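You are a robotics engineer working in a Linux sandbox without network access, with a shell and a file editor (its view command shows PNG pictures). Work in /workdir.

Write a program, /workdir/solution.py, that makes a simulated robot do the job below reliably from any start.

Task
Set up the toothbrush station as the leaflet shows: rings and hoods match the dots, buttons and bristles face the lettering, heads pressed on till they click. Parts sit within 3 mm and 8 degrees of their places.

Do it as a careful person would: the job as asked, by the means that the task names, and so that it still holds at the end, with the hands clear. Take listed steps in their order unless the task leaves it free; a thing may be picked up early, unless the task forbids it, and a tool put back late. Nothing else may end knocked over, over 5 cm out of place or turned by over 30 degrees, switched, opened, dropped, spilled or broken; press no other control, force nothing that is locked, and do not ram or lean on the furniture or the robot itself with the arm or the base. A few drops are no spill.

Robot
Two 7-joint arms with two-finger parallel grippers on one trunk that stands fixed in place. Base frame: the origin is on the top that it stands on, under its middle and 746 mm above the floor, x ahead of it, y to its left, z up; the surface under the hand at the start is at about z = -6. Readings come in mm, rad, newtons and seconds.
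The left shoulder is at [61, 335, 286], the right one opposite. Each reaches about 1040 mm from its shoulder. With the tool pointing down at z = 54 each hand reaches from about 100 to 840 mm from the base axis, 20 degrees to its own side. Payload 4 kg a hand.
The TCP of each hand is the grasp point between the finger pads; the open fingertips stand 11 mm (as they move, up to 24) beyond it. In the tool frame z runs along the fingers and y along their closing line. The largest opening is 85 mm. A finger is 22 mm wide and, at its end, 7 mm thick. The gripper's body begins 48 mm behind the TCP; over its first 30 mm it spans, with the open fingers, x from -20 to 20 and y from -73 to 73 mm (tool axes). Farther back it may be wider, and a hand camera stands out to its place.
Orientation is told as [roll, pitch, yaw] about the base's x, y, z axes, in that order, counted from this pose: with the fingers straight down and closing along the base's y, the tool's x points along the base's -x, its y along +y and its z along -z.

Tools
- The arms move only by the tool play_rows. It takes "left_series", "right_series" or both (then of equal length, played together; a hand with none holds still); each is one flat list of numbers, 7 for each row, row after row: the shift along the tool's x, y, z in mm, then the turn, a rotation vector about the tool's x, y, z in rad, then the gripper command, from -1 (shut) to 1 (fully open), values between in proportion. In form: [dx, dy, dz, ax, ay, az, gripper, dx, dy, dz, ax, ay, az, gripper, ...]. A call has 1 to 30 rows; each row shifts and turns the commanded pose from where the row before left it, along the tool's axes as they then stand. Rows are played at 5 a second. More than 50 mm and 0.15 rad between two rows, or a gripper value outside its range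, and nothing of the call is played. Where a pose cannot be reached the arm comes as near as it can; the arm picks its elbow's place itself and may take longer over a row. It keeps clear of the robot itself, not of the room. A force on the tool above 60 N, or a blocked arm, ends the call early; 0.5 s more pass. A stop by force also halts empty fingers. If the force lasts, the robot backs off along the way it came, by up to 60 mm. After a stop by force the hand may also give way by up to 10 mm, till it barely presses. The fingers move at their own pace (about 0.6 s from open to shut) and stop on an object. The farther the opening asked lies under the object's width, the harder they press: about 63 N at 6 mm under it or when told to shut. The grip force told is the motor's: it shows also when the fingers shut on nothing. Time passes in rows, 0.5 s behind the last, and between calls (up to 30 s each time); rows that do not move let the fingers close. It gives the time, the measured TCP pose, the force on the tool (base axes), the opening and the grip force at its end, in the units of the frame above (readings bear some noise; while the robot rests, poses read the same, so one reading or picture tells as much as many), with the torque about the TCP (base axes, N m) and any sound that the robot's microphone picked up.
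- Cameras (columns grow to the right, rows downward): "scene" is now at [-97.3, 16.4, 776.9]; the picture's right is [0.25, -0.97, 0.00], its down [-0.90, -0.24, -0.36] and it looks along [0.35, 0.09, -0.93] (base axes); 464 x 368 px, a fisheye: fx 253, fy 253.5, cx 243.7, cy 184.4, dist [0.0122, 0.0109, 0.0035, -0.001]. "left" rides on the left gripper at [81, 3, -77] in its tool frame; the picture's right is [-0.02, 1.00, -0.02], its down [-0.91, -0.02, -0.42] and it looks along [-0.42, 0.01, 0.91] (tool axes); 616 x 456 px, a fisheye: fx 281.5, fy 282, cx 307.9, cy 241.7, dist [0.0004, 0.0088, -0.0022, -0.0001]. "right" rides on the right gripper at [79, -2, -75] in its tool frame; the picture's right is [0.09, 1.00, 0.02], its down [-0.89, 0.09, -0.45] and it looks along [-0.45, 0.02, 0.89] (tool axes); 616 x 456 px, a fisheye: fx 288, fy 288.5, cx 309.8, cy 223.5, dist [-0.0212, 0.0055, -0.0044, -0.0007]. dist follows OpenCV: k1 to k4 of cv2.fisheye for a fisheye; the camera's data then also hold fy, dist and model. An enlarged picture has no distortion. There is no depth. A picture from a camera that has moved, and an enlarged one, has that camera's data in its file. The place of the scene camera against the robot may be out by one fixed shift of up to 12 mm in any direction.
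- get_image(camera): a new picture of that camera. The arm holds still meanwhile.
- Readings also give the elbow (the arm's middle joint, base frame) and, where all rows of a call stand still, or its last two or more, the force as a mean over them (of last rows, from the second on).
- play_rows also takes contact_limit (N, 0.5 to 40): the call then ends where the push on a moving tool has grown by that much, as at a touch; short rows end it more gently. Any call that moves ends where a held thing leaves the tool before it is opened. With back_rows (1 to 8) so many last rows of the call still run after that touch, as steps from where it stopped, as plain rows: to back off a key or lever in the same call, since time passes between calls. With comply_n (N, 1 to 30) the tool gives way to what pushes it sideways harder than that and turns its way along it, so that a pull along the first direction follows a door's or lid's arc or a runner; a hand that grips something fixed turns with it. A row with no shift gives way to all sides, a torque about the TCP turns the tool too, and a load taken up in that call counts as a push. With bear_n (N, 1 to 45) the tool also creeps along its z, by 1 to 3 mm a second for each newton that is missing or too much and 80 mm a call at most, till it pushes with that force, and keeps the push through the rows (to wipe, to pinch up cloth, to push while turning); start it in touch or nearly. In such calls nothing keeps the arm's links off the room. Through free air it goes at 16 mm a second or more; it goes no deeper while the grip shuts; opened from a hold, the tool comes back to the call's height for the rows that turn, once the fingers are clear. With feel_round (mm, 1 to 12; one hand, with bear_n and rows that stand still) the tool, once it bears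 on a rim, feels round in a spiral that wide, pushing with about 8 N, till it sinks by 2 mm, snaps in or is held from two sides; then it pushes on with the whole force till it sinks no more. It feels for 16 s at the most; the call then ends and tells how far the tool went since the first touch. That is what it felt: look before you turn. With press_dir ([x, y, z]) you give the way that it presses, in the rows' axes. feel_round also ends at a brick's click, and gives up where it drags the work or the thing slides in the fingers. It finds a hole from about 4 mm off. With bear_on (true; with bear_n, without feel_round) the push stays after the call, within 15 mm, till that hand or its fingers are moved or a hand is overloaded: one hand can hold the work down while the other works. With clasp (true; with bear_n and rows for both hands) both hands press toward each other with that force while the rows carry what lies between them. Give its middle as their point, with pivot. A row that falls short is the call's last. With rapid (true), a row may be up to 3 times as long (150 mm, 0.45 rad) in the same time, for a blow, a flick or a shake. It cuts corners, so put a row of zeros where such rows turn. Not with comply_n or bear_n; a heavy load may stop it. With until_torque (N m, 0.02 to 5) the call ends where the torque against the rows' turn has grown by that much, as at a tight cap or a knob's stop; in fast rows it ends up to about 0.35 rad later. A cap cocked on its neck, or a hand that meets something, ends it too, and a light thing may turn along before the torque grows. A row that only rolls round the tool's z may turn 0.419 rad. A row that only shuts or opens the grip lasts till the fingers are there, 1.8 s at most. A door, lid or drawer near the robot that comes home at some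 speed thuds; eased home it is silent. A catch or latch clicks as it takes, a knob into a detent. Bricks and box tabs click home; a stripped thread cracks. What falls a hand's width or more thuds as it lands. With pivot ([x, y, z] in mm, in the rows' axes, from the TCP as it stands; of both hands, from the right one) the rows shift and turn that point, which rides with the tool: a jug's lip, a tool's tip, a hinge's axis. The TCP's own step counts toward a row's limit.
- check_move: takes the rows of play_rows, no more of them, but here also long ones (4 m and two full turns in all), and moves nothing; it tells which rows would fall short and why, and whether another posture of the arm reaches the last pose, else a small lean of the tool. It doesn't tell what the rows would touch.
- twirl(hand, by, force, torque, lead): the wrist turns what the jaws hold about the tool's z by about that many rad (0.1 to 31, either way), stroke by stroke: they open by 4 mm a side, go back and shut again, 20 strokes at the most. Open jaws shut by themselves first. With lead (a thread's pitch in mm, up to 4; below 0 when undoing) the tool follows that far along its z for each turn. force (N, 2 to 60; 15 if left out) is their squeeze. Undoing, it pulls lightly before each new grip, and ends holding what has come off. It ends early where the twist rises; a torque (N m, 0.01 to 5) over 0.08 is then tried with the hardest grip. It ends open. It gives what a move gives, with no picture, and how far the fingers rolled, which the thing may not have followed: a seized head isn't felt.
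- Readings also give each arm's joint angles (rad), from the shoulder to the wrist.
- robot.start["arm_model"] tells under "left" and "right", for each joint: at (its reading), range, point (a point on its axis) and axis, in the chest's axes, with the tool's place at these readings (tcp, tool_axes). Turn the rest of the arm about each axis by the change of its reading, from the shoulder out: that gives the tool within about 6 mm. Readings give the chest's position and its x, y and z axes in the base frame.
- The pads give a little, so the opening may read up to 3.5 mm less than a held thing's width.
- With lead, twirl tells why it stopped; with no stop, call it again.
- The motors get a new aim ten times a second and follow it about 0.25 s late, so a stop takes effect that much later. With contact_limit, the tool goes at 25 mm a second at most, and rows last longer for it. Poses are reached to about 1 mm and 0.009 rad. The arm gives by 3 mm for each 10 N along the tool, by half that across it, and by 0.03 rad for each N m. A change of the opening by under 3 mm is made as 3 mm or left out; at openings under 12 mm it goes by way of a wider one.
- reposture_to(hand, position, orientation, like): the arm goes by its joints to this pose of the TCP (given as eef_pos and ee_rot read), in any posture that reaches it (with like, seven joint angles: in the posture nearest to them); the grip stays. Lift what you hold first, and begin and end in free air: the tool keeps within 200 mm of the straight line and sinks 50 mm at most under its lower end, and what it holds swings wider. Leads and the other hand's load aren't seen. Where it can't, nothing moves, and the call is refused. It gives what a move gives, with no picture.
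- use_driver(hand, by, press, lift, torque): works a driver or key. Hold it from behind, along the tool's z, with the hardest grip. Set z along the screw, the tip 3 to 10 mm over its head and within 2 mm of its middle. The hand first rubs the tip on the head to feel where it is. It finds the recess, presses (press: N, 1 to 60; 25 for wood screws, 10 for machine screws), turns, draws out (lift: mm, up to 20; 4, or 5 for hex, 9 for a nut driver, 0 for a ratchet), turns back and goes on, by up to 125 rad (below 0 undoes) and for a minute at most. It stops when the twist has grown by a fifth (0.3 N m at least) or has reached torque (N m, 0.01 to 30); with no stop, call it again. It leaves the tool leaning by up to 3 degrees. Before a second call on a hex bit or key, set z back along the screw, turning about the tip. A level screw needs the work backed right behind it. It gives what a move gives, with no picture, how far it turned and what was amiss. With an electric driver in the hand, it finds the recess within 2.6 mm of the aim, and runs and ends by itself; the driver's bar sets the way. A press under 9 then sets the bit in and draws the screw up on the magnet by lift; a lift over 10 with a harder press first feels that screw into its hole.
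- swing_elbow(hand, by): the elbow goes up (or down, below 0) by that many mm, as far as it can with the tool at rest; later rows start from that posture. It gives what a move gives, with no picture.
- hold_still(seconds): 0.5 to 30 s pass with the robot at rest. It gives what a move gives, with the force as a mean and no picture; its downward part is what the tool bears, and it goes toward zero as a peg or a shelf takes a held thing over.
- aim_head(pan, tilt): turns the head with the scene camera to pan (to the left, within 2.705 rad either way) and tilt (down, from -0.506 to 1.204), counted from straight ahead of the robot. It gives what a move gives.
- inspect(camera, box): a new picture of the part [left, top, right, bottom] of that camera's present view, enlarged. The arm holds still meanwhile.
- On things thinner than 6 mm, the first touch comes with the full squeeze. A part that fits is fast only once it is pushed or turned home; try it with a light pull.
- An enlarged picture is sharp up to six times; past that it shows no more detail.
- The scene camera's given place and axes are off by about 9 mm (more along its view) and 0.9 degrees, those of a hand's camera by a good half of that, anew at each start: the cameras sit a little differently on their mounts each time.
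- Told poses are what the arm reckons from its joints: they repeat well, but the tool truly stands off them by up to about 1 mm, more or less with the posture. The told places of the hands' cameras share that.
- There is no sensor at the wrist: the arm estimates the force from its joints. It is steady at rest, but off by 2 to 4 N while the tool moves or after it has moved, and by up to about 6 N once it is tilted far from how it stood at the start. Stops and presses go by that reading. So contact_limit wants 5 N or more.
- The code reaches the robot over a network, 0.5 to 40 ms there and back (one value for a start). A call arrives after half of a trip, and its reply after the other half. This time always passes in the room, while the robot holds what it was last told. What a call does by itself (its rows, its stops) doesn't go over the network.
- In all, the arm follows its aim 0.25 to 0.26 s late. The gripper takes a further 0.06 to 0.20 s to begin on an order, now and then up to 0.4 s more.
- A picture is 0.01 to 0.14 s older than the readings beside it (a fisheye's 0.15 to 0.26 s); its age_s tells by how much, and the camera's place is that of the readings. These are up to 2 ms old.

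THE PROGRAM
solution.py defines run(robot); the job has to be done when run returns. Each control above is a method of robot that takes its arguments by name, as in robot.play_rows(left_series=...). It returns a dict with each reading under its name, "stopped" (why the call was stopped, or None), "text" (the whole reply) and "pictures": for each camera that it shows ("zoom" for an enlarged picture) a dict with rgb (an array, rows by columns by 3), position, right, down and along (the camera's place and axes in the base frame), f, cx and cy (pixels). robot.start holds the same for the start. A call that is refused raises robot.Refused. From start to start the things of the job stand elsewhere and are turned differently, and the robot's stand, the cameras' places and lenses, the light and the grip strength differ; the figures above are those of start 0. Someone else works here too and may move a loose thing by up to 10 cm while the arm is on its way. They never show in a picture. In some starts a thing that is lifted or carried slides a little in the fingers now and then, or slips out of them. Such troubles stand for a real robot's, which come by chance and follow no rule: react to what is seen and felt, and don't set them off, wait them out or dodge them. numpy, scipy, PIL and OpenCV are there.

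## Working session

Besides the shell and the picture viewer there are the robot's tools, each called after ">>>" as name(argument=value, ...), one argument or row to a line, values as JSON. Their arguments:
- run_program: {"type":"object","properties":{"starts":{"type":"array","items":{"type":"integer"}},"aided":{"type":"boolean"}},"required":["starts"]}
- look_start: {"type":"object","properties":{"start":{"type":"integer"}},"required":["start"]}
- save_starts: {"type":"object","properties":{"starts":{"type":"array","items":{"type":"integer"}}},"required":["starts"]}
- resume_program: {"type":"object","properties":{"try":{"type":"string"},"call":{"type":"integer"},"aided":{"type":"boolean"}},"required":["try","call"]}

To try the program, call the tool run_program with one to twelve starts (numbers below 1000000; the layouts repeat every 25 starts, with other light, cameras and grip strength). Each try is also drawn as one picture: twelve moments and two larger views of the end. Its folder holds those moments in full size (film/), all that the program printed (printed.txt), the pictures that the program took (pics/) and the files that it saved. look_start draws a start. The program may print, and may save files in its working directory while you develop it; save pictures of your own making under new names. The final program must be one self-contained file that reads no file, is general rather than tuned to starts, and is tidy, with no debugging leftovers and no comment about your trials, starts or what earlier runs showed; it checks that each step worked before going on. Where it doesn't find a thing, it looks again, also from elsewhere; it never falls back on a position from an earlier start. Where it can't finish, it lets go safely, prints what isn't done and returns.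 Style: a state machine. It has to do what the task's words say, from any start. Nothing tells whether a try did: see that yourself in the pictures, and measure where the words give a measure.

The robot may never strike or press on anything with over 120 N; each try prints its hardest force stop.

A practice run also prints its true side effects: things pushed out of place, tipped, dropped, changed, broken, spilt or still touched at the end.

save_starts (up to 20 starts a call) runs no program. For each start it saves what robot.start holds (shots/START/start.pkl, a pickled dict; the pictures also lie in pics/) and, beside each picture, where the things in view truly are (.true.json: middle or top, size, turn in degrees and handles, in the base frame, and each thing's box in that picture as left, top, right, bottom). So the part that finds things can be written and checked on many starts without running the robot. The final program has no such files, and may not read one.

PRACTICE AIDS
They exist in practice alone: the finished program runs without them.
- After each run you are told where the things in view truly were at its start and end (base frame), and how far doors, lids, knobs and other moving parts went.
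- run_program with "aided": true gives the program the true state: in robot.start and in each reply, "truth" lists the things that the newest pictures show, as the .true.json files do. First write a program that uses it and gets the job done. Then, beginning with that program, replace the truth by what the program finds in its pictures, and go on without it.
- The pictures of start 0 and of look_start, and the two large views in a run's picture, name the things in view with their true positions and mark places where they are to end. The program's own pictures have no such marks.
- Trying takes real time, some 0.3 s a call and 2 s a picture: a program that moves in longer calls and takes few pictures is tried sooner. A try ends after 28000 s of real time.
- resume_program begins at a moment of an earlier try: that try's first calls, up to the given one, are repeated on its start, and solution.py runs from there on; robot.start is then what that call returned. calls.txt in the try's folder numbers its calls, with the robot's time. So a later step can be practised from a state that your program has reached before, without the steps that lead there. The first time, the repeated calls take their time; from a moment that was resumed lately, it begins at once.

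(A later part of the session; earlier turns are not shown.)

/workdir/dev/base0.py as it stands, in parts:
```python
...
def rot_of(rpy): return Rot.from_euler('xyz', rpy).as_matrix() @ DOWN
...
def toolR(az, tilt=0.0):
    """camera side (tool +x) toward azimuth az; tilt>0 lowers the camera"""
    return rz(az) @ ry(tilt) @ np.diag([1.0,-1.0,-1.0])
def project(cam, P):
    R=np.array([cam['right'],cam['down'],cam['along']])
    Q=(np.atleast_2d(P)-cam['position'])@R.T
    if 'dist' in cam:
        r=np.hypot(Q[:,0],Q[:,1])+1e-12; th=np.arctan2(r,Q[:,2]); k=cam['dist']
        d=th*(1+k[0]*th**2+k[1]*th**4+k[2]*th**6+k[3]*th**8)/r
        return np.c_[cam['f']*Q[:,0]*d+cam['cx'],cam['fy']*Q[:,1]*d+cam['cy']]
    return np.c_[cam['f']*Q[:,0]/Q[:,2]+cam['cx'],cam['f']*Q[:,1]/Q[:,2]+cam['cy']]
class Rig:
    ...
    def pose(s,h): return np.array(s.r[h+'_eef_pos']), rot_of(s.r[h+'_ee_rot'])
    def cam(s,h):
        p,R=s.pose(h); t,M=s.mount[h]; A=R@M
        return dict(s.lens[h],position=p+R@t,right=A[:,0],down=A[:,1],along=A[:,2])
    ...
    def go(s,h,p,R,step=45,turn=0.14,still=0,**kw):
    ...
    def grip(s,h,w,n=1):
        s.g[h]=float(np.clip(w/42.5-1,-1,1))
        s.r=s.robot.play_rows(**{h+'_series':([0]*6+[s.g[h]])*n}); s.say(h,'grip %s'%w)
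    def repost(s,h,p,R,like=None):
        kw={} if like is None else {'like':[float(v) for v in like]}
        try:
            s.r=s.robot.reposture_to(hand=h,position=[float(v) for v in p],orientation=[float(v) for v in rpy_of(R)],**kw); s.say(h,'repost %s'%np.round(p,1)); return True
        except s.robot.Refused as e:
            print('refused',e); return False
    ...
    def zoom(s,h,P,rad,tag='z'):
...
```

View /workdir/pics/a.png

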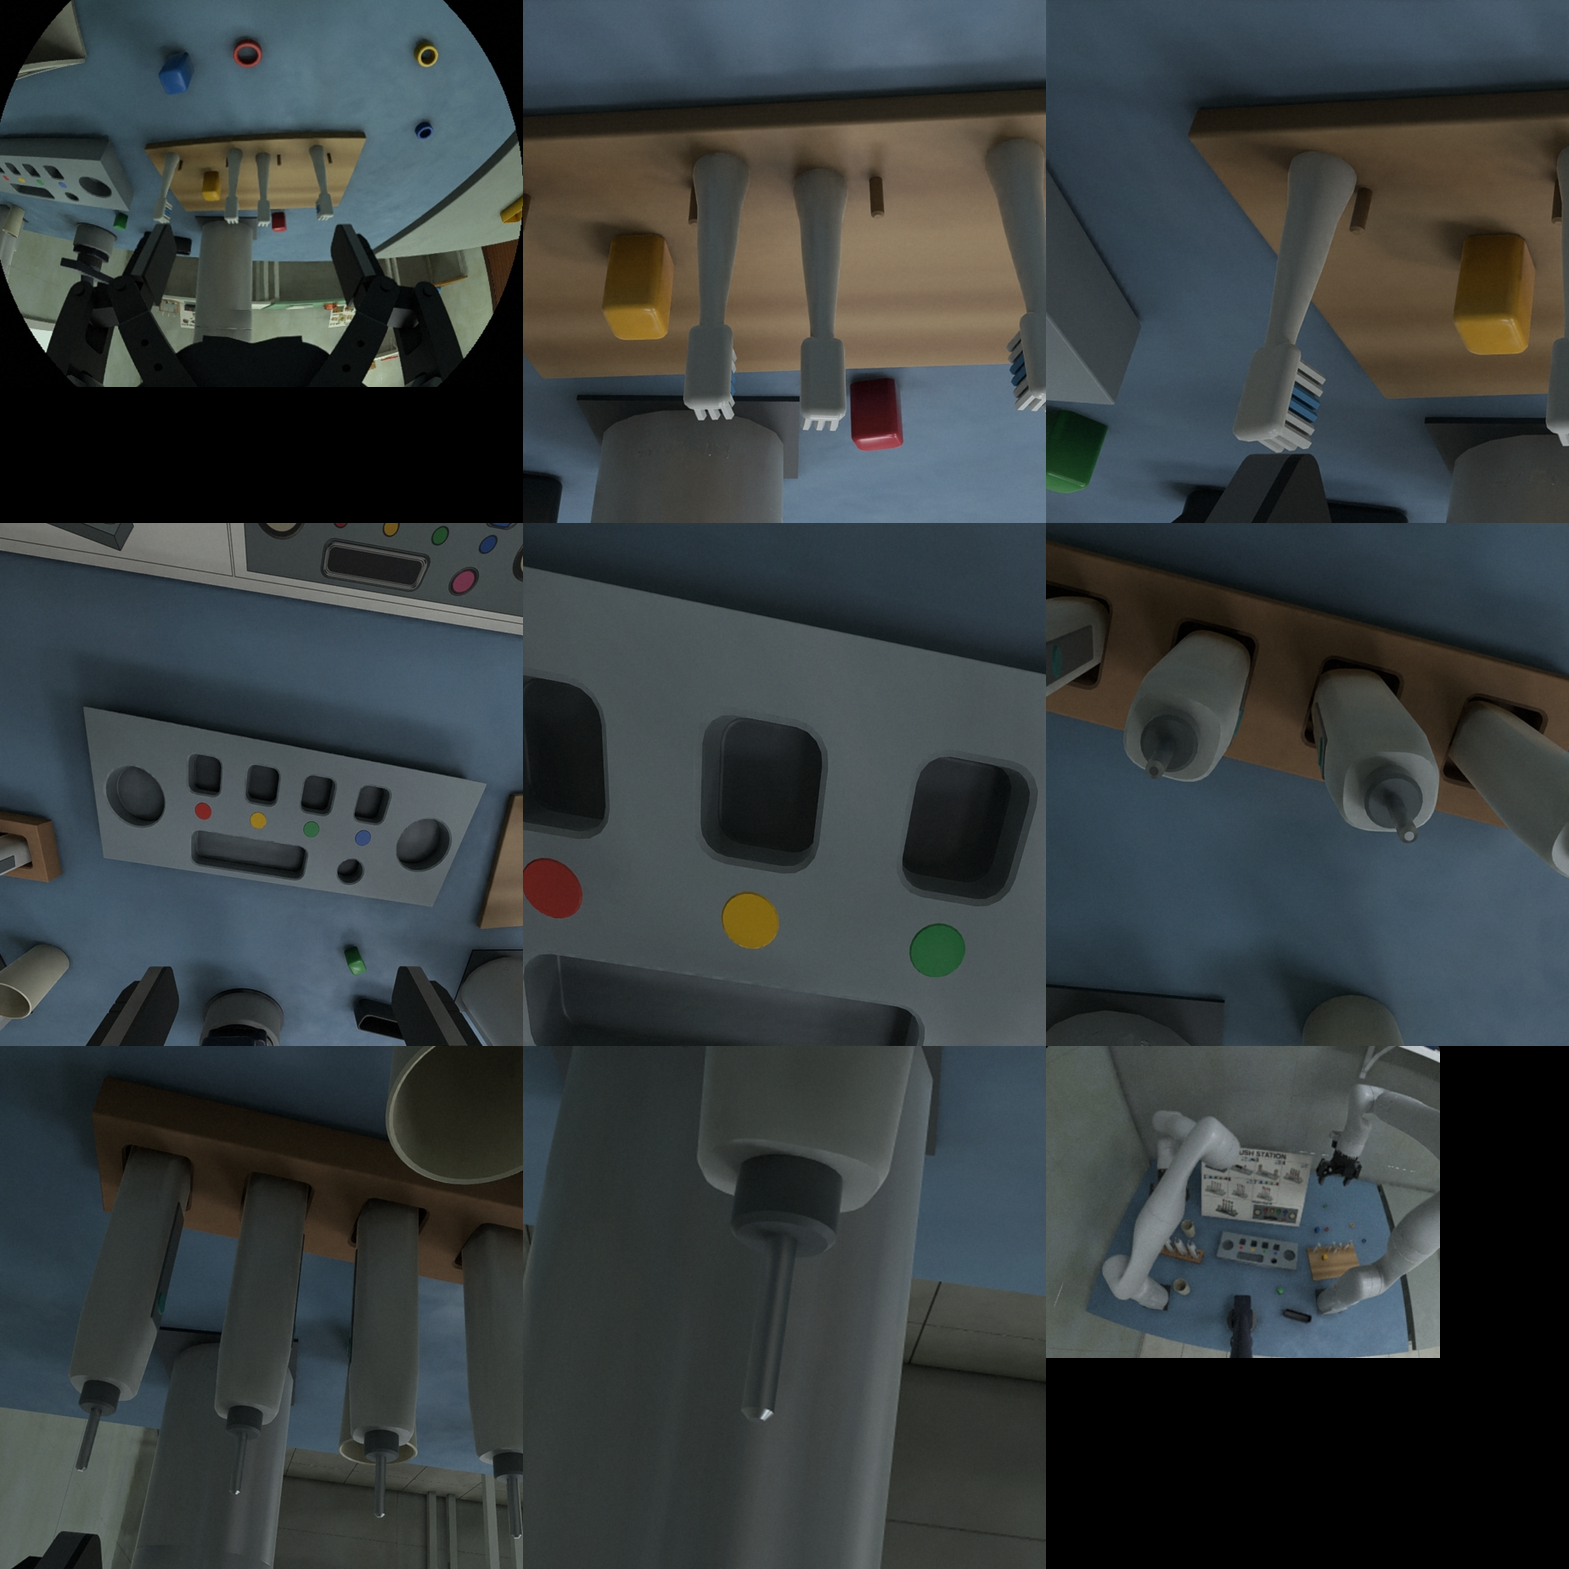

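```bash
cd /workdir && cat > dev/e2.py <<'EOF'
def run(robot):
    g=Rig(robot)
    h='right'
    g.go(h,[420,-380,260],toolR(np.pi))
    g.repost(h,[330,-300,260],toolR(0.0),like=[0,0,0,2,0,1.1,0])
    def rel(d,n=1,still=0,**kw):
        p,R=g.pose(h)
        g.r=robot.play_rows(**{h+'_series':(list(R.T@np.array(d,float)/n)+[0,0,0,1])*n+[0,0,0,0,0,0,1]*still},**kw); print('rel',d,g.r['t'],g.r[h+'_eef_pos'],g.r[h+'_ee_rot'],g.r[h+'_ft_force'])
    def hold():
        g.r=robot.hold_still(seconds=0.5); print('  hold',g.r['t'],g.r[h+'_eef_pos'],g.r[h+'_ee_rot'],g.r[h+'_ft_force'])
    hold()
    rel([-70,240,-100],6);hold();hold();rel([0,0,0]);hold()
    for d in ([.5,0,0],[.5,0,0],[.5,0,0],[-.5,0,0],[-.5,0,0],[-.5,0,0],[0,.3,0],[0,.3,0],[0,.3,0],[0,-.3,0],[0,-.3,0],[0,-.3,0],[0,0,-1],[0,0,-1],[0,0,2]): rel(d)
    rel([0,0,-20],10);hold();rel([0,0,20],10);hold();rel([0,0,-20],2,2);rel([0,0,20],2,2);rel([40,0,0],1,2);rel([-40,0,0],1,2);rel([0,40,0],1,2);rel([0,-40,0],1,2)
    C=np.array([265,-50,20.])
    def views(h,lst):
        for az,tilt,d,off in lst:
            R=toolR(az,tilt); t,M=g.mount[h]
            p=C-R@M[:,2]*d-R@t+np.array(off)
            g.go(h,p,R,still=3)
            g.zoom(h,C,165,'st_'+h)
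            g.zoom(h,C,85,'dots_'+h)
    L=[(0,-0.4,300,[0,0,0]),(0,-0.4,220,[0,0,0]),(0,0.2,260,[0,0,0]),(1.2,0,240,[0,0,0]),(1.2,-.4,330,[0,0,0]),(0,0,240,[0,40,0]),(-1.3,0.1,260,[0,0,0]),(-2.6,0.1,260,[0,0,0]),(-3.1,-0.2,240,[0,0,0]),(-1.5,-0.2,330,[0,0,0])]
    views(h,L)
    g.go(h,[400,-400,300],toolR(-1.0))
    h='left'
    g.go(h,[420,250,330],toolR(np.pi))
    g.repost(h,[330,200,330],toolR(0.0),like=[0,0,0,2,0,1.1,0])
    g.go(h,[280,0,260],toolR(0))
    views(h,[(-a,t,d,o) for a,t,d,o in L])
EOF
cat dev/base0.py dev/e2.py > solution.py
```

```text
(no output)
```

>>> run_program(
  starts=[3],
)

```text
start 3: the program ran to its end; ended at 114 s after 97 calls; force stops 0; side effects: none; picture: runs/004_start3/film.png
truly, at the start (base frame, mm): toothbrush handle middle [270.0, 347.0, 78.0], turned 2.0 degrees; red ring middle [385.0, -374.0, 2.0], turned -33.0 degrees; red hood middle [125.0, -417.0, 11.0], turned -162.0 degrees; toothbrush handle middle [261.0, 296.0, 78.0], turned -14.0 degrees; yellow ring middle [405.0, -512.0, 2.0], turned -131.0 degrees; yellow hood middle [241.0, -332.0, 21.0], turned -86.0 degrees; toothbrush handle middle [252.0, 244.0, 78.0], turned -177.0 degrees; green ring middle [515.0, -394.0, 2.0], turned 11.0 degrees; green hood middle [108.0, -139.0, 11.0], turned 119.0 degrees; toothbrush handle middle [242.0, 193.0, 78.0], turned -19.0 degrees; blue ring middle [323.0, -556.0, 2.0], turned 160.0 degrees; blue hood middle [377.0, -324.0, 11.0], turned -83.0 degrees; rinsing beaker middle [103.0, 224.0, 34.0], turned 131.0 degrees; rinsing beaker middle [351.0, 235.0, 34.0], turned -23.0 degrees; floss tray middle [11.0, -199.0, 14.0], turned -109.0 degrees; sand timer middle [456.0, 294.0, 31.0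], turned -102.0 degrees
truly, at the end (base frame, mm): toothbrush handle middle [270.0, 347.0, 78.0], turned 2.0 degrees; red ring middle [385.0, -374.0, 2.0], turned -33.0 degrees; red hood middle [125.0, -417.0, 11.0], turned -162.0 degrees; toothbrush handle middle [261.0, 296.0, 78.0], turned -14.0 degrees; yellow ring middle [405.0, -512.0, 2.0], turned -131.0 degrees; yellow hood middle [241.0, -332.0, 21.0], turned -86.0 degrees; toothbrush handle middle [252.0, 244.0, 78.0], turned -177.0 degrees; green ring middle [515.0, -394.0, 2.0], turned 11.0 degrees; green hood middle [108.0, -139.0, 11.0], turned 119.0 degrees; toothbrush handle middle [242.0, 193.0, 78.0], turned -19.0 degrees; blue ring middle [323.0, -556.0, 2.0], turned 160.0 degrees; blue hood middle [377.0, -324.0, 11.0], turned -83.0 degrees; rinsing beaker middle [103.0, 224.0, 34.0], turned 131.0 degrees; rinsing beaker middle [351.0, 235.0, 34.0], turned -23.0 degrees; floss tray middle [11.0, -199.0, 14.0], turned -109.0 degrees; sand timer middle [456.0, 294.0, 31.0], turned -102.0 degrees
16, 3) 0.76 []
zoom dots_left [228. 131. 422. 325.] 2.93 times;  (616, 616, 3) 0.57 []
go [227.2 -15.2 244.3] t 98.4 left [226.5, -15.5, 243.9] [-0.003, 0.399, 1.943] F [-0.9, -0.7, -0.4] T [0.04, -0.22, -0.05] o 85.2 0.1 q [-0.003, 0.082, -1.134, 2.136, 0.086, 0.572, 0.019] None ["left joints allow a turn about the tool's z of: [4.189, -3.142]"]
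zoom st_left [188.  91. 461. 365.] 1.88 times;  (616, 616, 3) 0.67 []
zoom dots_left [254. 157. 395. 298.] 4.18 times;  (616, 616, 3) 0.6 []
go [275.1 -27.9 161.7] t 101.5 left [275.2, -27.8, 161.6] [0.0, 0.001, 3.136] F [-1.4, 1.2, 0.5] T [-0.21, -0.26, -0.09] o 85.2 0.1 q [0.658, 0.483, -0.524, 1.813, 0.3, 0.922, -1.309] None ["left joints allow a turn about the tool's z of: [5.236, -2.793]"]
zoom st_left [183.  45. 557. 420.] 0.95 times;  (616, 616, 3) 0.58 []
zoom dots_left [274. 136. 466. 329.] 2.79 times;  (616, 616, 3) 0.52 []
go [292.3 -22.5 177.5] t 104.6 left [292.4, -22.2, 178.5] [0.004, -0.101, -1.838] F [-1.8, 0.0, -0.8] T [-0.16, -0.26, -0.09] o 85.2 0.1 q [0.747, 0.386, -0.243, 1.85, 0.019, 0.848, -2.285] None ["left joints allow a turn about the tool's z of: [6.283, -1.92]"]
zoom st_left [151.  55. 497. 401.] 1.30 times;  (616, 616, 3) 0.59 []
zoom dots_left [235. 138. 413. 317.] 3.23 times;  (616, 616, 3) 0.52 []
go [245.9 -16.3 177.5] t 108.0 left [245.6, -16.8, 176.6] [-0.006, -0.096, -0.546] F [-0.4, 1.1, -0.6] T [-0.18, -0.16, -0.03] o 85.2 0.2 q [1.979, 0.531, 1.241, 1.991, -0.602, 0.949, -3.053] None ["left joints allow a turn about the tool's z of: [6.283, -0.175]"]
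zoom st_left [152.  55. 500. 403.] 1.28 times;  (616, 616, 3) 0.8 []
zoom dots_left [236. 140. 416. 319.] 3.20 times;  (616, 616, 3) 0.61 []
go [283.9 -32.8 160.9] t 110.2 left [284.3, -31.9, 161.0] [0.0, 0.196, -0.039] F [-1.8, -0.1, -0.3] T [-0.01, -0.24, -0.05] o 85.2 0.1 q [1.682, 1.089, 1.63, 1.716, -1.07, 1.749, -3.058] None ["left joints allow a turn about the tool's z of: [6.283, 0.0]"]
zoom st_left [135.  39. 512. 415.] 1.10 times;  (616, 616, 3) 0.7 []
zoom dots_left [227. 130. 421. 324.] 2.92 times;  (616, 616, 3) 0.64 []
go [287.5 -52.2 249. ] t 113.8 left [287.5, -52.4, 248.8] [0.004, 0.201, -1.643] F [-0.5, 0.8, -1.3] T [-0.22, -0.06, -0.02] o 85.2 0.0 q [1.806, 0.843, 1.442, 1.443, -0.644, 1.623, -1.913] None ["left joints allow a turn about the tool's z of: [5.76, -1.396]"]
zoom st_left [187.  91. 461. 365.] 1.88 times;  (616, 616, 3) 0.8 []
zoom dots_left [253. 158. 394. 299.] 4.18 times;  (616, 616, 3) 0.57 []
```

```bash
cd /workdir; R=$(ls -d runs/* | tail -1); grep -v ^zoom $R/printed.txt | cut -c1-200
```

```text
go [ 420. -380.  260.] t 0.9 right [419.2, -380.7, 260.2] [0.0, -0.004, -0.002] F [-0.4, 0.1, 0.1] T [0.05, -0.19, 0.15] o 85.2 0.0 q [0.778, 0.3, 1.187, 1.843, -0.3, 1.196, -2.639] None ["right joint
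repost [ 330 -300  260] t 8.9 right [330.1, -299.8, 259.9] [0.0, 0.0, 3.138] F [0.1, 0.9, 1.8] T [-0.18, -0.17, 0.02] o 85.2 0.0 q [0.009, -0.023, -0.096, 2.046, -0.002, 1.121, -0.108] None []
  hold 9.9 [330.0, -299.7, 259.9] [0.0, 0.0, 3.138] [0.1, 0.9, 1.7]
rel [-70, 240, -100] 12.3 [260.1, -60.8, 159.8] [0.002, -0.002, 3.136] [0.1, -0.1, 0.7]
  hold 13.3 [260.1, -60.7, 159.9] [0.002, 0.0, 3.138] [0.1, 0.0, 0.8]
  hold 14.3 [260.1, -60.7, 159.8] [0.002, -0.002, 3.138] [0.1, 0.0, 0.7]
rel [0, 0, 0] 15.8 [258.6, -59.7, 160.0] [0.002, 0.0, 3.138] [0.4, 0.2, 0.7]
  hold 16.8 [258.7, -59.8, 159.9] [0.002, -0.002, 3.138] [0.3, 0.1, 0.8]
rel [0.5, 0, 0] 17.5 [260.1, -60.0, 160.1] [0.002, -0.002, 3.138] [0.1, 0.1, 0.7]
rel [0.5, 0, 0] 18.2 [260.0, -59.9, 160.0] [0.002, -0.002, 3.138] [0.2, 0.1, 0.6]
rel [0.5, 0, 0] 18.9 [260.8, -60.0, 159.8] [0.002, -0.002, 3.138] [0.1, 0.1, 0.7]
rel [-0.5, 0, 0] 19.6 [259.8, -59.8, 159.8] [0.002, -0.002, 3.138] [0.0, 0.1, 0.8]
rel [-0.5, 0, 0] 20.3 [260.0, -59.8, 159.9] [0.002, 0.0, 3.138] [-0.1, 0.1, 0.8]
rel [-0.5, 0, 0] 21.0 [259.1, -59.8, 159.8] [0.002, 0.0, 3.138] [-0.3, 0.3, 0.8]
rel [0, 0.3, 0] 21.7 [259.2, -59.8, 159.9] [0.002, 0.0, 3.138] [-0.2, 0.3, 0.8]
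rel [0, 0.3, 0] 22.4 [259.2, -59.8, 159.8] [0.002, -0.002, 3.138] [-0.2, 0.4, 0.8]
rel [0, 0.3, 0] 23.1 [258.9, -58.8, 159.7] [0.002, -0.002, 3.138] [-0.2, 0.4, 0.5]
rel [0, -0.3, 0] 23.8 [258.9, -58.9, 159.7] [0.002, -0.002, 3.138] [-0.1, 0.5, 0.6]
rel [0, -0.3, 0] 24.5 [259.0, -60.0, 159.7] [0.002, -0.002, 3.138] [-0.2, 0.4, 0.4]
rel [0, -0.3, 0] 25.2 [259.0, -59.9, 159.7] [0.002, 0.0, 3.138] [-0.2, 0.3, 0.3]
rel [0, 0, -1] 25.9 [258.8, -60.0, 158.6] [0.002, -0.002, 3.138] [-0.2, 0.3, 0.5]
rel [0, 0, -1] 26.6 [258.9, -59.9, 157.5] [0.002, -0.002, 3.138] [-0.2, 0.5, 0.2]
rel [0, 0, 2] 27.3 [258.8, -60.0, 159.7] [0.002, 0.0, 3.138] [-0.3, -0.3, -0.1]
rel [0, 0, -20] 29.8 [259.1, -60.0, 139.6] [0.004, -0.002, 3.138] [-1.3, 0.0, 0.8]
  hold 30.8 [259.2, -59.9, 140.0] [0.002, 0.0, 3.138] [-1.3, 0.1, 0.8]
rel [0, 0, 20] 33.3 [259.0, -60.1, 159.8] [0.002, 0.0, 3.138] [-0.6, 0.8, 0.2]
  hold 34.3 [259.0, -60.0, 159.7] [0.002, -0.002, 3.138] [-0.4, 0.9, 0.2]
rel [0, 0, -20] 35.6 [258.4, -60.3, 140.0] [0.002, -0.002, 3.138] [0.7, 1.0, 0.3]
rel [0, 0, 20] 36.9 [259.4, -59.6, 159.7] [0.002, 0.0, 3.138] [-0.3, 1.0, 0.2]
rel [40, 0, 0] 38.0 [298.6, -60.1, 159.9] [0.002, -0.002, 3.138] [0.1, 1.2, 0.5]
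rel [-40, 0, 0] 39.1 [259.8, -60.2, 159.7] [0.002, 0.0, 3.138] [-0.1, 0.0, 0.4]
rel [0, 40, 0] 40.2 [259.1, -19.9, 159.5] [0.002, -0.002, 3.138] [-0.8, 0.8, 0.7]
rel [0, -40, 0] 41.3 [258.8, -60.1, 159.7] [0.002, 0.0, 3.138] [0.2, 0.9, 0.7]
go [256.8 -45.2 212.9] t 43.1 right [256.8, -44.9, 212.6] [-0.005, 0.398, -3.14] F [-0.1, 1.0, 0.0] T [-0.16, -0.19, -0.12] o 85.2 0.1 q [1.084, 0.143, -0.243, 2.142, 0.576, 0.84, -1.705] None ["right
go [247.1 -46.  133.5] t 44.6 right [247.3, -46.7, 133.5] [0.005, 0.401, -3.14] F [0.4, 1.2, 1.9] T [-0.27, -0.01, 0.01] o 85.2 0.0 q [1.185, 0.319, -0.188, 2.278, 0.826, 0.637, -2.056] None ["right j
go [340.7 -45.6 153.8] t 47.0 right [340.9, -45.7, 153.8] [0.0, -0.195, -3.138] F [-0.9, 1.1, 0.6] T [-0.09, -0.16, 0.2] o 85.2 0.1 q [0.288, 0.581, -0.607, 1.742, 0.201, 1.051, -0.946] None ["right j
go [274.7 -13.4 148.8] t 50.0 right [274.5, -12.5, 149.5] [-0.003, 0.0, -1.944] F [0.0, 0.7, 1.1] T [-0.05, -0.04, 0.06] o 85.2 0.0 q [0.347, 0.546, -0.888, 1.932, 0.527, 0.915, -0.302] None ["right j
go [258.5 -52.4 242.7] t 52.5 right [259.1, -52.4, 242.7] [-0.004, 0.4, -1.946] F [-1.2, 0.8, 0.2] T [-0.3, -0.13, -0.05] o 85.2 0.1 q [-0.965, 0.176, -1.881, 2.222, 0.084, 0.592, 0.248] None ["right 
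go [302.7  -5.8 148.8] t 55.8 right [302.8, -6.2, 148.6] [-0.003, 0.002, -3.14] F [-0.9, 1.1, 0.7] T [-0.13, -0.18, 0.13] o 85.2 0.0 q [-1.478, -0.744, -1.878, 1.868, -0.789, 1.145, -0.106] None ["rig
go [ 285.8 -108.5  160.7] t 58.9 right [286.2, -108.0, 161.1] [0.002, -0.099, 1.843] F [-1.4, 1.6, 1.0] T [-0.26, -0.14, 0.07] o 85.2 0.1 q [-1.475, -0.763, -1.504, 2.149, -0.911, 1.267, -0.906] None 
go [214.2 -85.7 160.7] t 62.8 right [214.5, -86.0, 161.0] [-0.003, -0.103, 0.545] F [0.3, -0.3, 0.4] T [0.12, -0.04, 0.13] o 85.2 0.0 q [-1.014, -0.761, -1.377, 2.264, -0.873, 1.117, -2.503] None ["ri
go [253.9 -54.7 153.7] t 65.3 right [253.3, -54.6, 152.6] [0.001, 0.204, 0.038] F [0.3, 0.2, 0.9] T [-0.02, 0.03, 0.05] o 85.2 0.1 q [-1.482, -0.901, -1.609, 1.951, -0.901, 1.508, -2.918] None ["right
go [273.  -89.3 239.1] t 68.9 right [272.8, -89.0, 239.7] [0.003, 0.199, 1.641] F [0.9, 1.5, 0.0] T [-0.09, 0.12, -0.11] o 85.2 0.1 q [-1.293, -0.536, -1.756, 1.831, -0.356, 1.309, -1.859] None ["righ
go [ 400. -400.  300.] t 71.5 right [400.5, -400.6, 301.5] [-0.002, 0.002, 2.141] F [0.4, 0.6, -0.2] T [-0.05, 0.02, 0.01] o 85.2 0.1 q [-2.41, -0.278, -1.887, 1.737, -0.274, 1.323, -0.419] None ["rig
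go [420. 250. 330.] t 74.0 left [420.6, 248.9, 330.4] [0.0, 0.0, 0.0] F [0.1, 1.3, -1.0] T [-0.22, -0.05, 0.0] o 85.2 0.1 q [-0.044, 0.162, -0.311, 1.616, 0.051, 1.372, 2.868] None ["left joints allow
repost [330 200 330] t 84.9 left [329.8, 200.3, 329.9] [0.002, 0.003, 3.138] F [0.9, -0.3, -0.1] T [-0.01, 0.13, -0.06] o 85.2 0.0 q [0.199, -0.014, -0.239, 1.799, -0.003, 1.353, -0.435] None []
go [280.   0. 260.] t 87.2 left [281.4, 0.3, 260.5] [-0.002, 0.0, 3.14] F [0.2, -0.2, -0.7] T [0.05, 0.02, -0.06] o 85.2 0.1 q [0.621, 0.297, -0.464, 1.698, 0.143, 1.182, -1.122] None ["left joints al
go [219.  -71.1 214.4] t 89.8 left [218.5, -72.0, 214.4] [0.002, 0.393, -3.133] F [0.9, 1.1, 2.0] T [-0.18, 0.24, -0.35] o 85.2 0.0 q [1.374, 0.363, -0.127, 1.819, 0.527, 1.0, -1.798] None ["left join
go [219.2 -66.9 134.5] t 91.3 left [219.4, -66.7, 134.1] [0.0, 0.401, 3.141] F [0.2, -1.2, 1.2] T [0.12, 0.2, 0.04] o 85.2 0.1 q [1.415, 0.485, -0.077, 1.953, 0.646, 0.777, -1.967] None ["left joints 
go [314.3 -69.  173.4] t 93.5 left [313.9, -69.7, 173.7] [-0.005, -0.197, -3.142] F [-0.9, 0.8, -0.6] T [-0.04, -0.29, -0.03] o 85.2 0.1 q [0.592, 0.665, -0.529, 1.478, 0.162, 1.18, -1.11] None ["left
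go [252.  -65.9 161.7] t 96.4 left [252.9, -65.5, 161.8] [0.004, 0.002, 1.941] F [-0.6, 0.5, 1.1] T [0.08, -0.15, -0.02] o 85.2 0.0 q [0.595, 0.606, -0.792, 1.733, 0.494, 1.014, -0.367] None ["left jo
go [227.2 -15.2 244.3] t 98.4 left [226.5, -15.5, 243.9] [-0.003, 0.399, 1.943] F [-0.9, -0.7, -0.4] T [0.04, -0.22, -0.05] o 85.2 0.1 q [-0.003, 0.082, -1.134, 2.136, 0.086, 0.572, 0.019] None ["left
go [275.1 -27.9 161.7] t 101.5 left [275.2, -27.8, 161.6] [0.0, 0.001, 3.136] F [-1.4, 1.2, 0.5] T [-0.21, -0.26, -0.09] o 85.2 0.1 q [0.658, 0.483, -0.524, 1.813, 0.3, 0.922, -1.309] None ["left join
go [292.3 -22.5 177.5] t 104.6 left [292.4, -22.2, 178.5] [0.004, -0.101, -1.838] F [-1.8, 0.0, -0.8] T [-0.16, -0.26, -0.09] o 85.2 0.1 q [0.747, 0.386, -0.243, 1.85, 0.019, 0.848, -2.285] None ["lef
go [245.9 -16.3 177.5] t 108.0 left [245.6, -16.8, 176.6] [-0.006, -0.096, -0.546] F [-0.4, 1.1, -0.6] T [-0.18, -0.16, -0.03] o 85.2 0.2 q [1.979, 0.531, 1.241, 1.991, -0.602, 0.949, -3.053] None ["l
go [283.9 -32.8 160.9] t 110.2 left [284.3, -31.9, 161.0] [0.0, 0.196, -0.039] F [-1.8, -0.1, -0.3] T [-0.01, -0.24, -0.05] o 85.2 0.1 q [1.682, 1.089, 1.63, 1.716, -1.07, 1.749, -3.058] None ["left j
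go [287.5 -52.2 249. ] t 113.8 left [287.5, -52.4, 248.8] [0.004, 0.201, -1.643] F [-0.5, 0.8, -1.3] T [-0.22, -0.06, -0.02] o 85.2 0.0 q [1.806, 0.843, 1.442, 1.443, -0.644, 1.623, -1.913] None ["lef
```

```bash
cd /workdir && cat > dev/cal1.py <<'EOF'
import sys; sys.path.insert(0,'dev')
from base0 import *
import glob, cv2
from scipy.optimize import least_squares
np.set_printoptions(precision=3,suppress=True,linewidth=200)
def dots(cam,P0):
    rgb=cam['rgb'].astype(np.float32); out=[]
    for P in P0:
        u=project(cam,P)[0]; r=cam['f']*13/np.linalg.norm(P-cam['position'])*1.1
        x0,y0,x1,y1=[int(v) for v in(max(0,u[0]-r),max(0,u[1]-r),u[0]+r,u[1]+r)]
        w=rgb[y0:y1,x0:x1]; ch=w.max(2)-w.min(2)
        bg=np.median(w.reshape(-1,3),0); fg=np.median(w[ch>0.8*ch.max()],0)
        d=fg-bg; d-=d.mean()
        a=np.clip((w-bg)@d/(d@d),0,1); 
        m=(a>0.5).astype(np.uint8); n,l,st,ce=cv2.connectedComponentsWithStats(m); k=1+np.argmax(st[1:,4])
        mm=cv2.dilate((l==k).astype(np.uint8),np.ones((5,5)))*a
        mm[cv2.erode((l==k).astype(np.uint8),np.ones((5,5)))>0]=1
        yy,xx=np.mgrid[y0:y0+w.shape[0],x0:x0+w.shape[1]]
        edge=st[k,0]==0 or st[k,1]==0 or st[k,0]+st[k,2]==w.shape[1] or st[k,1]+st[k,3]==w.shape[0]
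        out.append([np.nan]*2 if edge else [(mm*xx).sum()/mm.sum(),(mm*yy).sum()/mm.sum()])
    return np.array(out)
def fix(cam,x):
    A=np.array([cam['right'],cam['down'],cam['along']]).T
    B=A@Rot.from_rotvec(x[3:6]).as_matrix()
    c=dict(cam,position=cam['position']+A@x[:3],right=B[:,0],down=B[:,1],along=B[:,2])
    if len(x)>6: c['f']=cam['f']*(1+x[6])
    return c
if __name__=='__main__':
  for h in('right','left'):
    V=[pickle.load(open(f,'rb')) for f in sorted(glob.glob(f'runs/004_start3/*st_{h}.pkl'))]
    c=V[1]['cam']; w=c['rgb'].astype(int); ch=w.max(2)-w.min(2)
    # mount consistency
    for v in V[:4]:
        c=v['cam'];p=np.array(v['read'][h+'_eef_pos']);R=rot_of(v['read'][h+'_ee_rot'])
        print(R.T@(c['position']-p),Rot.from_matrix(R.T@np.array([c['right'],c['down'],c['along']]).T).as_rotvec())
    cen=np.array([268,-45,22.]); ax=np.array([np.sin(.15),np.cos(.15),0])
    c=V[1]['cam']
    n,l,st,ce=cv2.connectedComponentsWithStats((ch>58).astype(np.uint8))
    P=[]
    for k in range(1,n):
        if st[k,4]>100:
            d=c['along']+c['right']*(ce[k,0]-c['cx'])/c['f']+c['down']*(ce[k,1]-c['cy'])/c['f']
            q=c['position']+d*(22-c['position'][2])/d[2]
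            if np.linalg.norm(q-cen)<90: P.append(q)
    P0=np.array(sorted(P,key=lambda p:p[1])); print(P0)
    U=[dots(v['cam'],P0) for v in V]
    for nf in(6,7):
        def res(x):
            return np.nan_to_num(np.concatenate([((project(fix(v['cam'],x[12:]),x[:12].reshape(4,3))-u)*np.linalg.norm(v['cam']['position']-cen)/v['cam']['f']).ravel() for v,u in zip(V,U)]))
        s=least_squares(res,np.r_[P0.ravel(),np.zeros(nf)])
        print(h,s.x[12:15],s.x[15:]*1000,'rms mm',np.sqrt(np.mean(s.fun**2))); print(s.x[:12].reshape(4,3))
        if nf==6: print(s.fun.reshape(len(V),8))
EOF
python3 dev/cal1.py
```

```text
[ 81.967   1.476 -79.124] [-0.418 -0.402  1.528]
[ 82.021   1.666 -78.94 ] [-0.418 -0.401  1.528]
[ 81.808   1.643 -79.152] [-0.419 -0.402  1.529]
[ 82.047   1.68  -79.305] [-0.417 -0.403  1.528]
[[ 256.979 -130.154   22.   ]
 [ 272.197  -36.302   22.   ]
 [ 279.903   10.58    22.   ]]Traceback (most recent call last):
  File "/workdir/dev/cal1.py", line 50, in <module>
    s=least_squares(res,np.r_[P0.ravel(),np.zeros(nf)])
    return func(*args, **kwargs)
    vector_fun = VectorFunction(
        fun_wrapped,
    ...<6 lines>...
        workers=workers
    )
    self._update_fun()
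    ~~~~~~~~~~~~~~~~^^
    self.f = self.fun_wrapped(xp_copy(self.x))
             ~~~~~~~~~~~~~~~~^^^^^^^^^^^^^^^^^
    return np.atleast_1d(self.fun(x))
                         ~~~~~~~~^^^
    return self.f(x, *self.args, **self.kwargs)
           ~~~~~~^^^^^^^^^^^^^^^^^^^^^^^^^^^^^^
  File "/workdir/dev/cal1.py", line 49, in res
    return np.nan_to_num(np.concatenate([((project(fix(v['cam'],x[12:]),x[:12].reshape(4,3))-u)*np.linalg.norm(v['cam']['position']-cen)/v['cam']['f']).ravel() for v,u in zip(V,U)]))
                                                   ~~~^^^^^^^^^^^^^^^^^
  File "/workdir/dev/cal1.py", line 24, in fix
    B=A@Rot.from_rotvec(x[3:6]).as_matrix()
        ~~~~~~~~~~~~~~~^^^^^^^^
  File "scipy/spatial/transform/_rotation.pyx", line 1280, in scipy.spatial.transform._rotation.Rotation.from_rotvec
ValueError: Expected `rot_vec` to have shape (3,) or (N, 3), got (0,)
```

```bash
cd /workdir && sed -i 's/    P0=np.array(sorted(P,key=lambda p:p\[1\])); print(P0)/    P0=np.linspace([257,-130,22],[280,10.6,22],4)/' dev/cal1.py && python3 dev/cal1.py
```

```text
[ 81.967   1.476 -79.124] [-0.418 -0.402  1.528]
[ 82.021   1.666 -78.94 ] [-0.418 -0.401  1.528]
[ 81.808   1.643 -79.152] [-0.419 -0.402  1.529]
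[ 82.047   1.68  -79.305] [-0.417 -0.403  1.528]
right [-0.954  2.265 -3.774] [ 5.159 -1.971  1.498] rms mm 0.2518798636366015
[[ 256.784 -126.799   29.964]
 [ 264.315  -80.761   29.86 ]
 [ 271.892  -34.757   29.812]
 [ 279.435   11.256   29.72 ]]
[[-0.358 -0.273 -0.415 -0.281 -0.45  -0.267 -0.587 -0.28 ]
 [-0.28  -0.021 -0.326  0.043 -0.315  0.028 -0.318  0.144]
 [-0.308  0.054 -0.163  0.109 -0.197  0.141 -0.296  0.184]
 [ 0.378  0.046  0.357 -0.008  0.34  -0.056  0.427 -0.065]
 [ 0.435  0.327  0.446  0.262  0.41   0.159  0.355  0.055]
 [-0.23   0.17  -0.083  0.201  0.167  0.228  0.408  0.246]
 [ 0.438  0.032  0.447 -0.067  0.398 -0.054  0.38  -0.098]
 [-0.145 -0.171 -0.133 -0.201 -0.128 -0.306 -0.133 -0.396]
 [-0.169  0.06  -0.125 -0.006 -0.15  -0.089 -0.243 -0.145]
 [ 0.009 -0.021  0.036  0.065  0.038  0.104  0.029  0.137]]
right [-0.966  2.272 -3.188] [ 5.193 -1.953  1.492 -3.283] rms mm 0.25147650896877805
[[ 256.782 -126.867   29.994]
 [ 264.316  -80.793   29.872]
 [ 271.9    -34.744   29.827]
 [ 279.45    11.306   29.756]]
[ 82.486  -5.048 -79.263] [-0.252 -0.362  1.462]
[ 82.438  -5.127 -79.422] [-0.253 -0.36   1.462]
[ 82.614  -5.037 -79.586] [-0.253 -0.36   1.462]
[ 82.69   -4.767 -79.454] [-0.253 -0.361  1.463]
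left [ 0.182  1.42  -3.919] [-5.493  5.992  8.932] rms mm 0.07638757502446486
[[ 257.257 -126.604   29.8  ]
 [ 264.53   -80.603   29.785]
 [ 271.841  -34.669   29.744]
 [ 279.146   11.291   29.726]]
[[ 0.16  -0.086  0.081 -0.091  0.041 -0.139  0.006 -0.17 ]
 [ 0.087  0.042  0.104  0.059  0.108  0.012  0.139  0.029]
 [-0.077  0.103 -0.052  0.077  0.016  0.064  0.035  0.032]
 [-0.088 -0.031 -0.088 -0.027 -0.05  -0.    -0.095 -0.02 ]
 [ 0.06   0.063  0.046  0.063  0.033  0.068 -0.005  0.091]
 [ 0.011 -0.064 -0.034 -0.067  0.013 -0.051  0.082 -0.016]
 [-0.01   0.028 -0.071 -0.031 -0.111 -0.017 -0.19  -0.042]
 [ 0.172 -0.103  0.104 -0.052  0.066 -0.073  0.049 -0.003]
 [ 0.016  0.064 -0.074  0.087 -0.038  0.118 -0.012  0.064]
 [-0.133  0.025 -0.103  0.026 -0.1   -0.007 -0.068 -0.015]]
left [ 0.179  1.419 -3.588] [-5.512  6.013  8.997 -1.901] rms mm 0.07593677378491373
[[ 257.25  -126.644   29.827]
 [ 264.529  -80.622   29.798]
 [ 271.846  -34.662   29.751]
 [ 279.158   11.323   29.737]]
```

```bash
cd /workdir && cat > dev/e3.py <<'EOF'
def run(robot):
    g=Rig(robot)
    def observe(o,P,az,d=185,tilt=1.15):
        R=toolR(az,tilt); t,M=g.mount[o]
        return np.array(P)-R@M[:,2]*d-R@t,R
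    g.repost('left',[330,250,330],toolR(np.pi/2),like=[0,0,0,2,0,1.1,1.2])
    g.repost('right',[330,-300,260],toolR(0.0),like=[0,0,0,2,0,1.1,0])
    C=np.array([330,-60,330.])
    def show(h,o,name,P,az,w,off,rad,extra=()):
        sg=1 if h=='right' else -1
        P=np.array(P,float); R=toolR(az)
        g.go(h,[P[0],P[1],300],R); g.grip(h,w+20); g.go(h,P+[0,0,60],R,still=2); g.zoom(h,P-[0,0,off],rad*1.3,name+'_above')
        g.go(h,P,R,step=10); g.grip(h,max(w-4,0),3); g.zoom(h,P-[0,0,off],rad*1.3,name+'_grip')
        g.go(h,[P[0],P[1],330],R,step=20); g.go(h,C+[0,0,off],toolR(0),still=3); g.zoom(h,C,rad*1.3,name+'_held')
        g.zoom(o,C,rad,name+'_side0')
        for dz,rr in extra: g.zoom(o,C+[0,0,dz],rr,name+'_side0x')
        g.go(h,C+[0,0,off],toolR(-sg*np.pi/2),still=3)
        g.zoom(o,C,rad,name+'_side1')
        for dz,rr in extra: g.zoom(o,C+[0,0,dz],rr,name+'_side1x')
        g.go(h,C+[0,-sg*(off*2+10),0],toolR(-sg*np.pi/2,1.35),still=3)
        g.zoom(o,C+[0,0,-off*0.4],rad if name=='tray' else 30,name+'_under')
        g.go(h,[P[0],P[1],330],R); g.go(h,P+[0,0,30],R); g.go(h,P,R,step=3,contact_limit=8); g.grip(h,w+20); g.go(h,[P[0],P[1],300],R)
    g.go('left',*observe('left',C,np.pi/2))
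    show('right','left','head',[275,-294,69],np.radians(18),10,26,42,[(-26,20),(26,20)])
    show('right','left','hood',[377,-324,24],np.radians(7),18,12,22)
    show('right','left','ring',[385,-374,24],0,20,22,20)
    g.go('left',[330,250,330],toolR(np.pi/2))
    g.go('right',*observe('right',C,-np.pi/2))
    show('left','right','timer',[456,294,66],0.5,22,34,42)
    show('left','right','beaker',[351,235,66],0.0,50,32,48)
    show('left','right','handle',[270,347,122],np.radians(92),24,44,85,[(-60,22),(55,28)])
EOF
cat dev/base0.py dev/e3.py > solution.py
```

```text
(no output)
```

>>> run_program(
  starts=[3],
  aided=true,
)

```text
start 3: the program ran to its end; ended at 221 s after 133 calls; force stops 0; side effects: tb rack tipped; picture: runs/005_start3/film.png
truly, at the start (base frame, mm): toothbrush handle middle [270.0, 347.0, 78.0], turned 2.0 degrees; red ring middle [385.0, -374.0, 2.0], turned -33.0 degrees; red hood middle [125.0, -417.0, 11.0], turned -162.0 degrees; toothbrush handle middle [261.0, 296.0, 78.0], turned -14.0 degrees; yellow ring middle [405.0, -512.0, 2.0], turned -131.0 degrees; yellow hood middle [241.0, -332.0, 21.0], turned -86.0 degrees; toothbrush handle middle [252.0, 244.0, 78.0], turned -177.0 degrees; green ring middle [515.0, -394.0, 2.0], turned 11.0 degrees; green hood middle [108.0, -139.0, 11.0], turned 119.0 degrees; toothbrush handle middle [242.0, 193.0, 78.0], turned -19.0 degrees; blue ring middle [323.0, -556.0, 2.0], turned 160.0 degrees; blue hood middle [377.0, -324.0, 11.0], turned -83.0 degrees; rinsing beaker middle [103.0, 224.0, 34.0], turned 131.0 degrees; rinsing beaker middle [351.0, 235.0, 34.0], turned -23.0 degrees; floss tray middle [11.0, -199.0, 14.0], turned -109.0 degrees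; sand timer middle [456.0, 294.0, 31.0], turned -102.0 degrees
truly, at the end (base frame, mm): toothbrush handle middle [258.0, -101.0, 43.0], turned -160.0 degrees; red ring middle [386.0, -373.0, 2.0], turned -33.0 degrees; red hood middle [125.0, -417.0, 11.0], turned -162.0 degrees; toothbrush handle middle [385.0, -152.0, 10.0], turned -13.0 degrees; yellow ring middle [405.0, -512.0, 2.0], turned -131.0 degrees; yellow hood middle [241.0, -332.0, 21.0], turned -86.0 degrees; toothbrush handle middle [362.0, -112.0, 10.0], turned 166.0 degrees; green hood middle [108.0, -139.0, 11.0], turned 119.0 degrees; toothbrush handle middle [332.0, -109.0, 11.0], turned -11.0 degrees; blue ring middle [323.0, -556.0, 2.0], turned 160.0 degrees; blue hood middle [377.0, -323.0, 11.0], turned -83.0 degrees; rinsing beaker middle [103.0, 224.0, 34.0], turned 131.0 degrees; rinsing beaker middle [350.0, 234.0, 34.0], turned -23.0 degrees; floss tray middle [11.0, -199.0, 14.0], turned -109.0 degrees; sand timer middle [456.0, 293.0, 31.0], turned -103.0 degrees; brush head middle [273.0, -294.0, 43.0], turned -72.0 degrees
) 0.76 []
zoom handle_side0x [269. 104. 334. 169.] 8.19 times;  (616, 616, 3) 0.66 []
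zoom handle_side0x [261. 266. 340. 345.] 7.06 times;  (616, 616, 3) 0.63 []
go [330. -60. 374.] t 208.8 left [330.6, -59.8, 374.0] [-0.002, -0.002, -1.573] F [0.1, -0.6, -5.7] T [0.08, 0.02, -0.08] o 22.8 18.9 q [-1.735, -0.499, -2.236, 1.133, -0.389, 1.677, -2.178] None ["left joints allow a turn about the tool's z of: [5.411, -1.222]"]
zoom handle_side1 [172.  98. 429. 355.] 2.06 times;  (616, 616, 3) 0.74 []
zoom handle_side1x [269. 104. 334. 169.] 8.19 times;  (616, 616, 3) 0.65 []
zoom handle_side1x [261. 265. 340. 344.] 7.07 times;  (616, 616, 3) 0.65 []
go [330.  38. 330.] t 210.4 left [329.7, -11.3, 352.3] [0.0, -0.665, -1.574] F [-0.2, -1.6, -1.8] T [0.1, -0.2, -0.07] o 20.1 0.0 q [-1.869, -0.08, -2.246, 1.876, -0.784, 1.079, -1.618] stopped in row 5 (left hand): the held thing left the tool; the commanded pose is now the measured one ["left joints allow a turn about the tool's z of: [4.712, -1.396]", 'heard: thud', 'stopped in row 5 (left hand): the held thing left the tool; the commanded pose is now the measured one']
zoom handle_under [255. 154. 347. 245.] 6.56 times;  (616, 616, 3) 0.59 []
go [270. 347. 330.] t 212.7 left [269.4, 347.1, 329.7] [-0.002, -0.009, -1.536] F [0.0, -0.8, 0.3] T [0.0, -0.1, -0.09] o 20.1 0.1 q [-2.061, 0.374, -2.307, 1.967, 0.267, 1.435, -1.923] None ["left joints allow a turn about the tool's z of: [6.109, -1.396]"]
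go [270. 347. 152.] t 214.9 left [270.2, 348.0, 151.8] [0.005, 0.01, -1.538] F [-1.4, -0.8, 1.8] T [0.09, -0.21, -0.05] o 20.1 0.0 q [-2.042, -0.175, -1.747, 2.41, -0.253, 0.71, -1.119] None ["left joints allow a turn about the tool's z of: [4.363, -3.491]"]
go [270. 347. 122.] t 217.4 left [270.8, 347.2, 122.1] [-0.004, 0.002, -1.538] F [-0.8, 1.9, 0.2] T [-0.27, -0.13, -0.06] o 20.1 0.1 q [-2.306, -0.288, -1.936, 2.461, -0.463, 0.628, -0.866] None ["left joints allow a turn about the tool's z of: [4.363, -3.491]"]
grip 44 t 218.3 left [270.8, 347.3, 122.1] [-0.004, 0.002, -1.538] F [-0.8, 1.8, 0.2] T [-0.24, -0.13, -0.06] o 44.0 0.0 q [-2.306, -0.288, -1.936, 2.461, -0.463, 0.628, -0.864] None ["left joints allow a turn about the tool's z of: [4.363, -3.491]"]
go [270. 347. 300.] t 220.9 left [269.7, 348.4, 300.2] [0.003, -0.002, -1.534] F [-1.3, -0.3, -2.0] T [-0.01, -0.17, -0.02] o 44.0 0.1 q [-2.028, 0.368, -2.258, 2.053, 0.29, 1.333, -1.939] None ["left joints allow a turn about the tool's z of: [6.283, -1.396]"]
```

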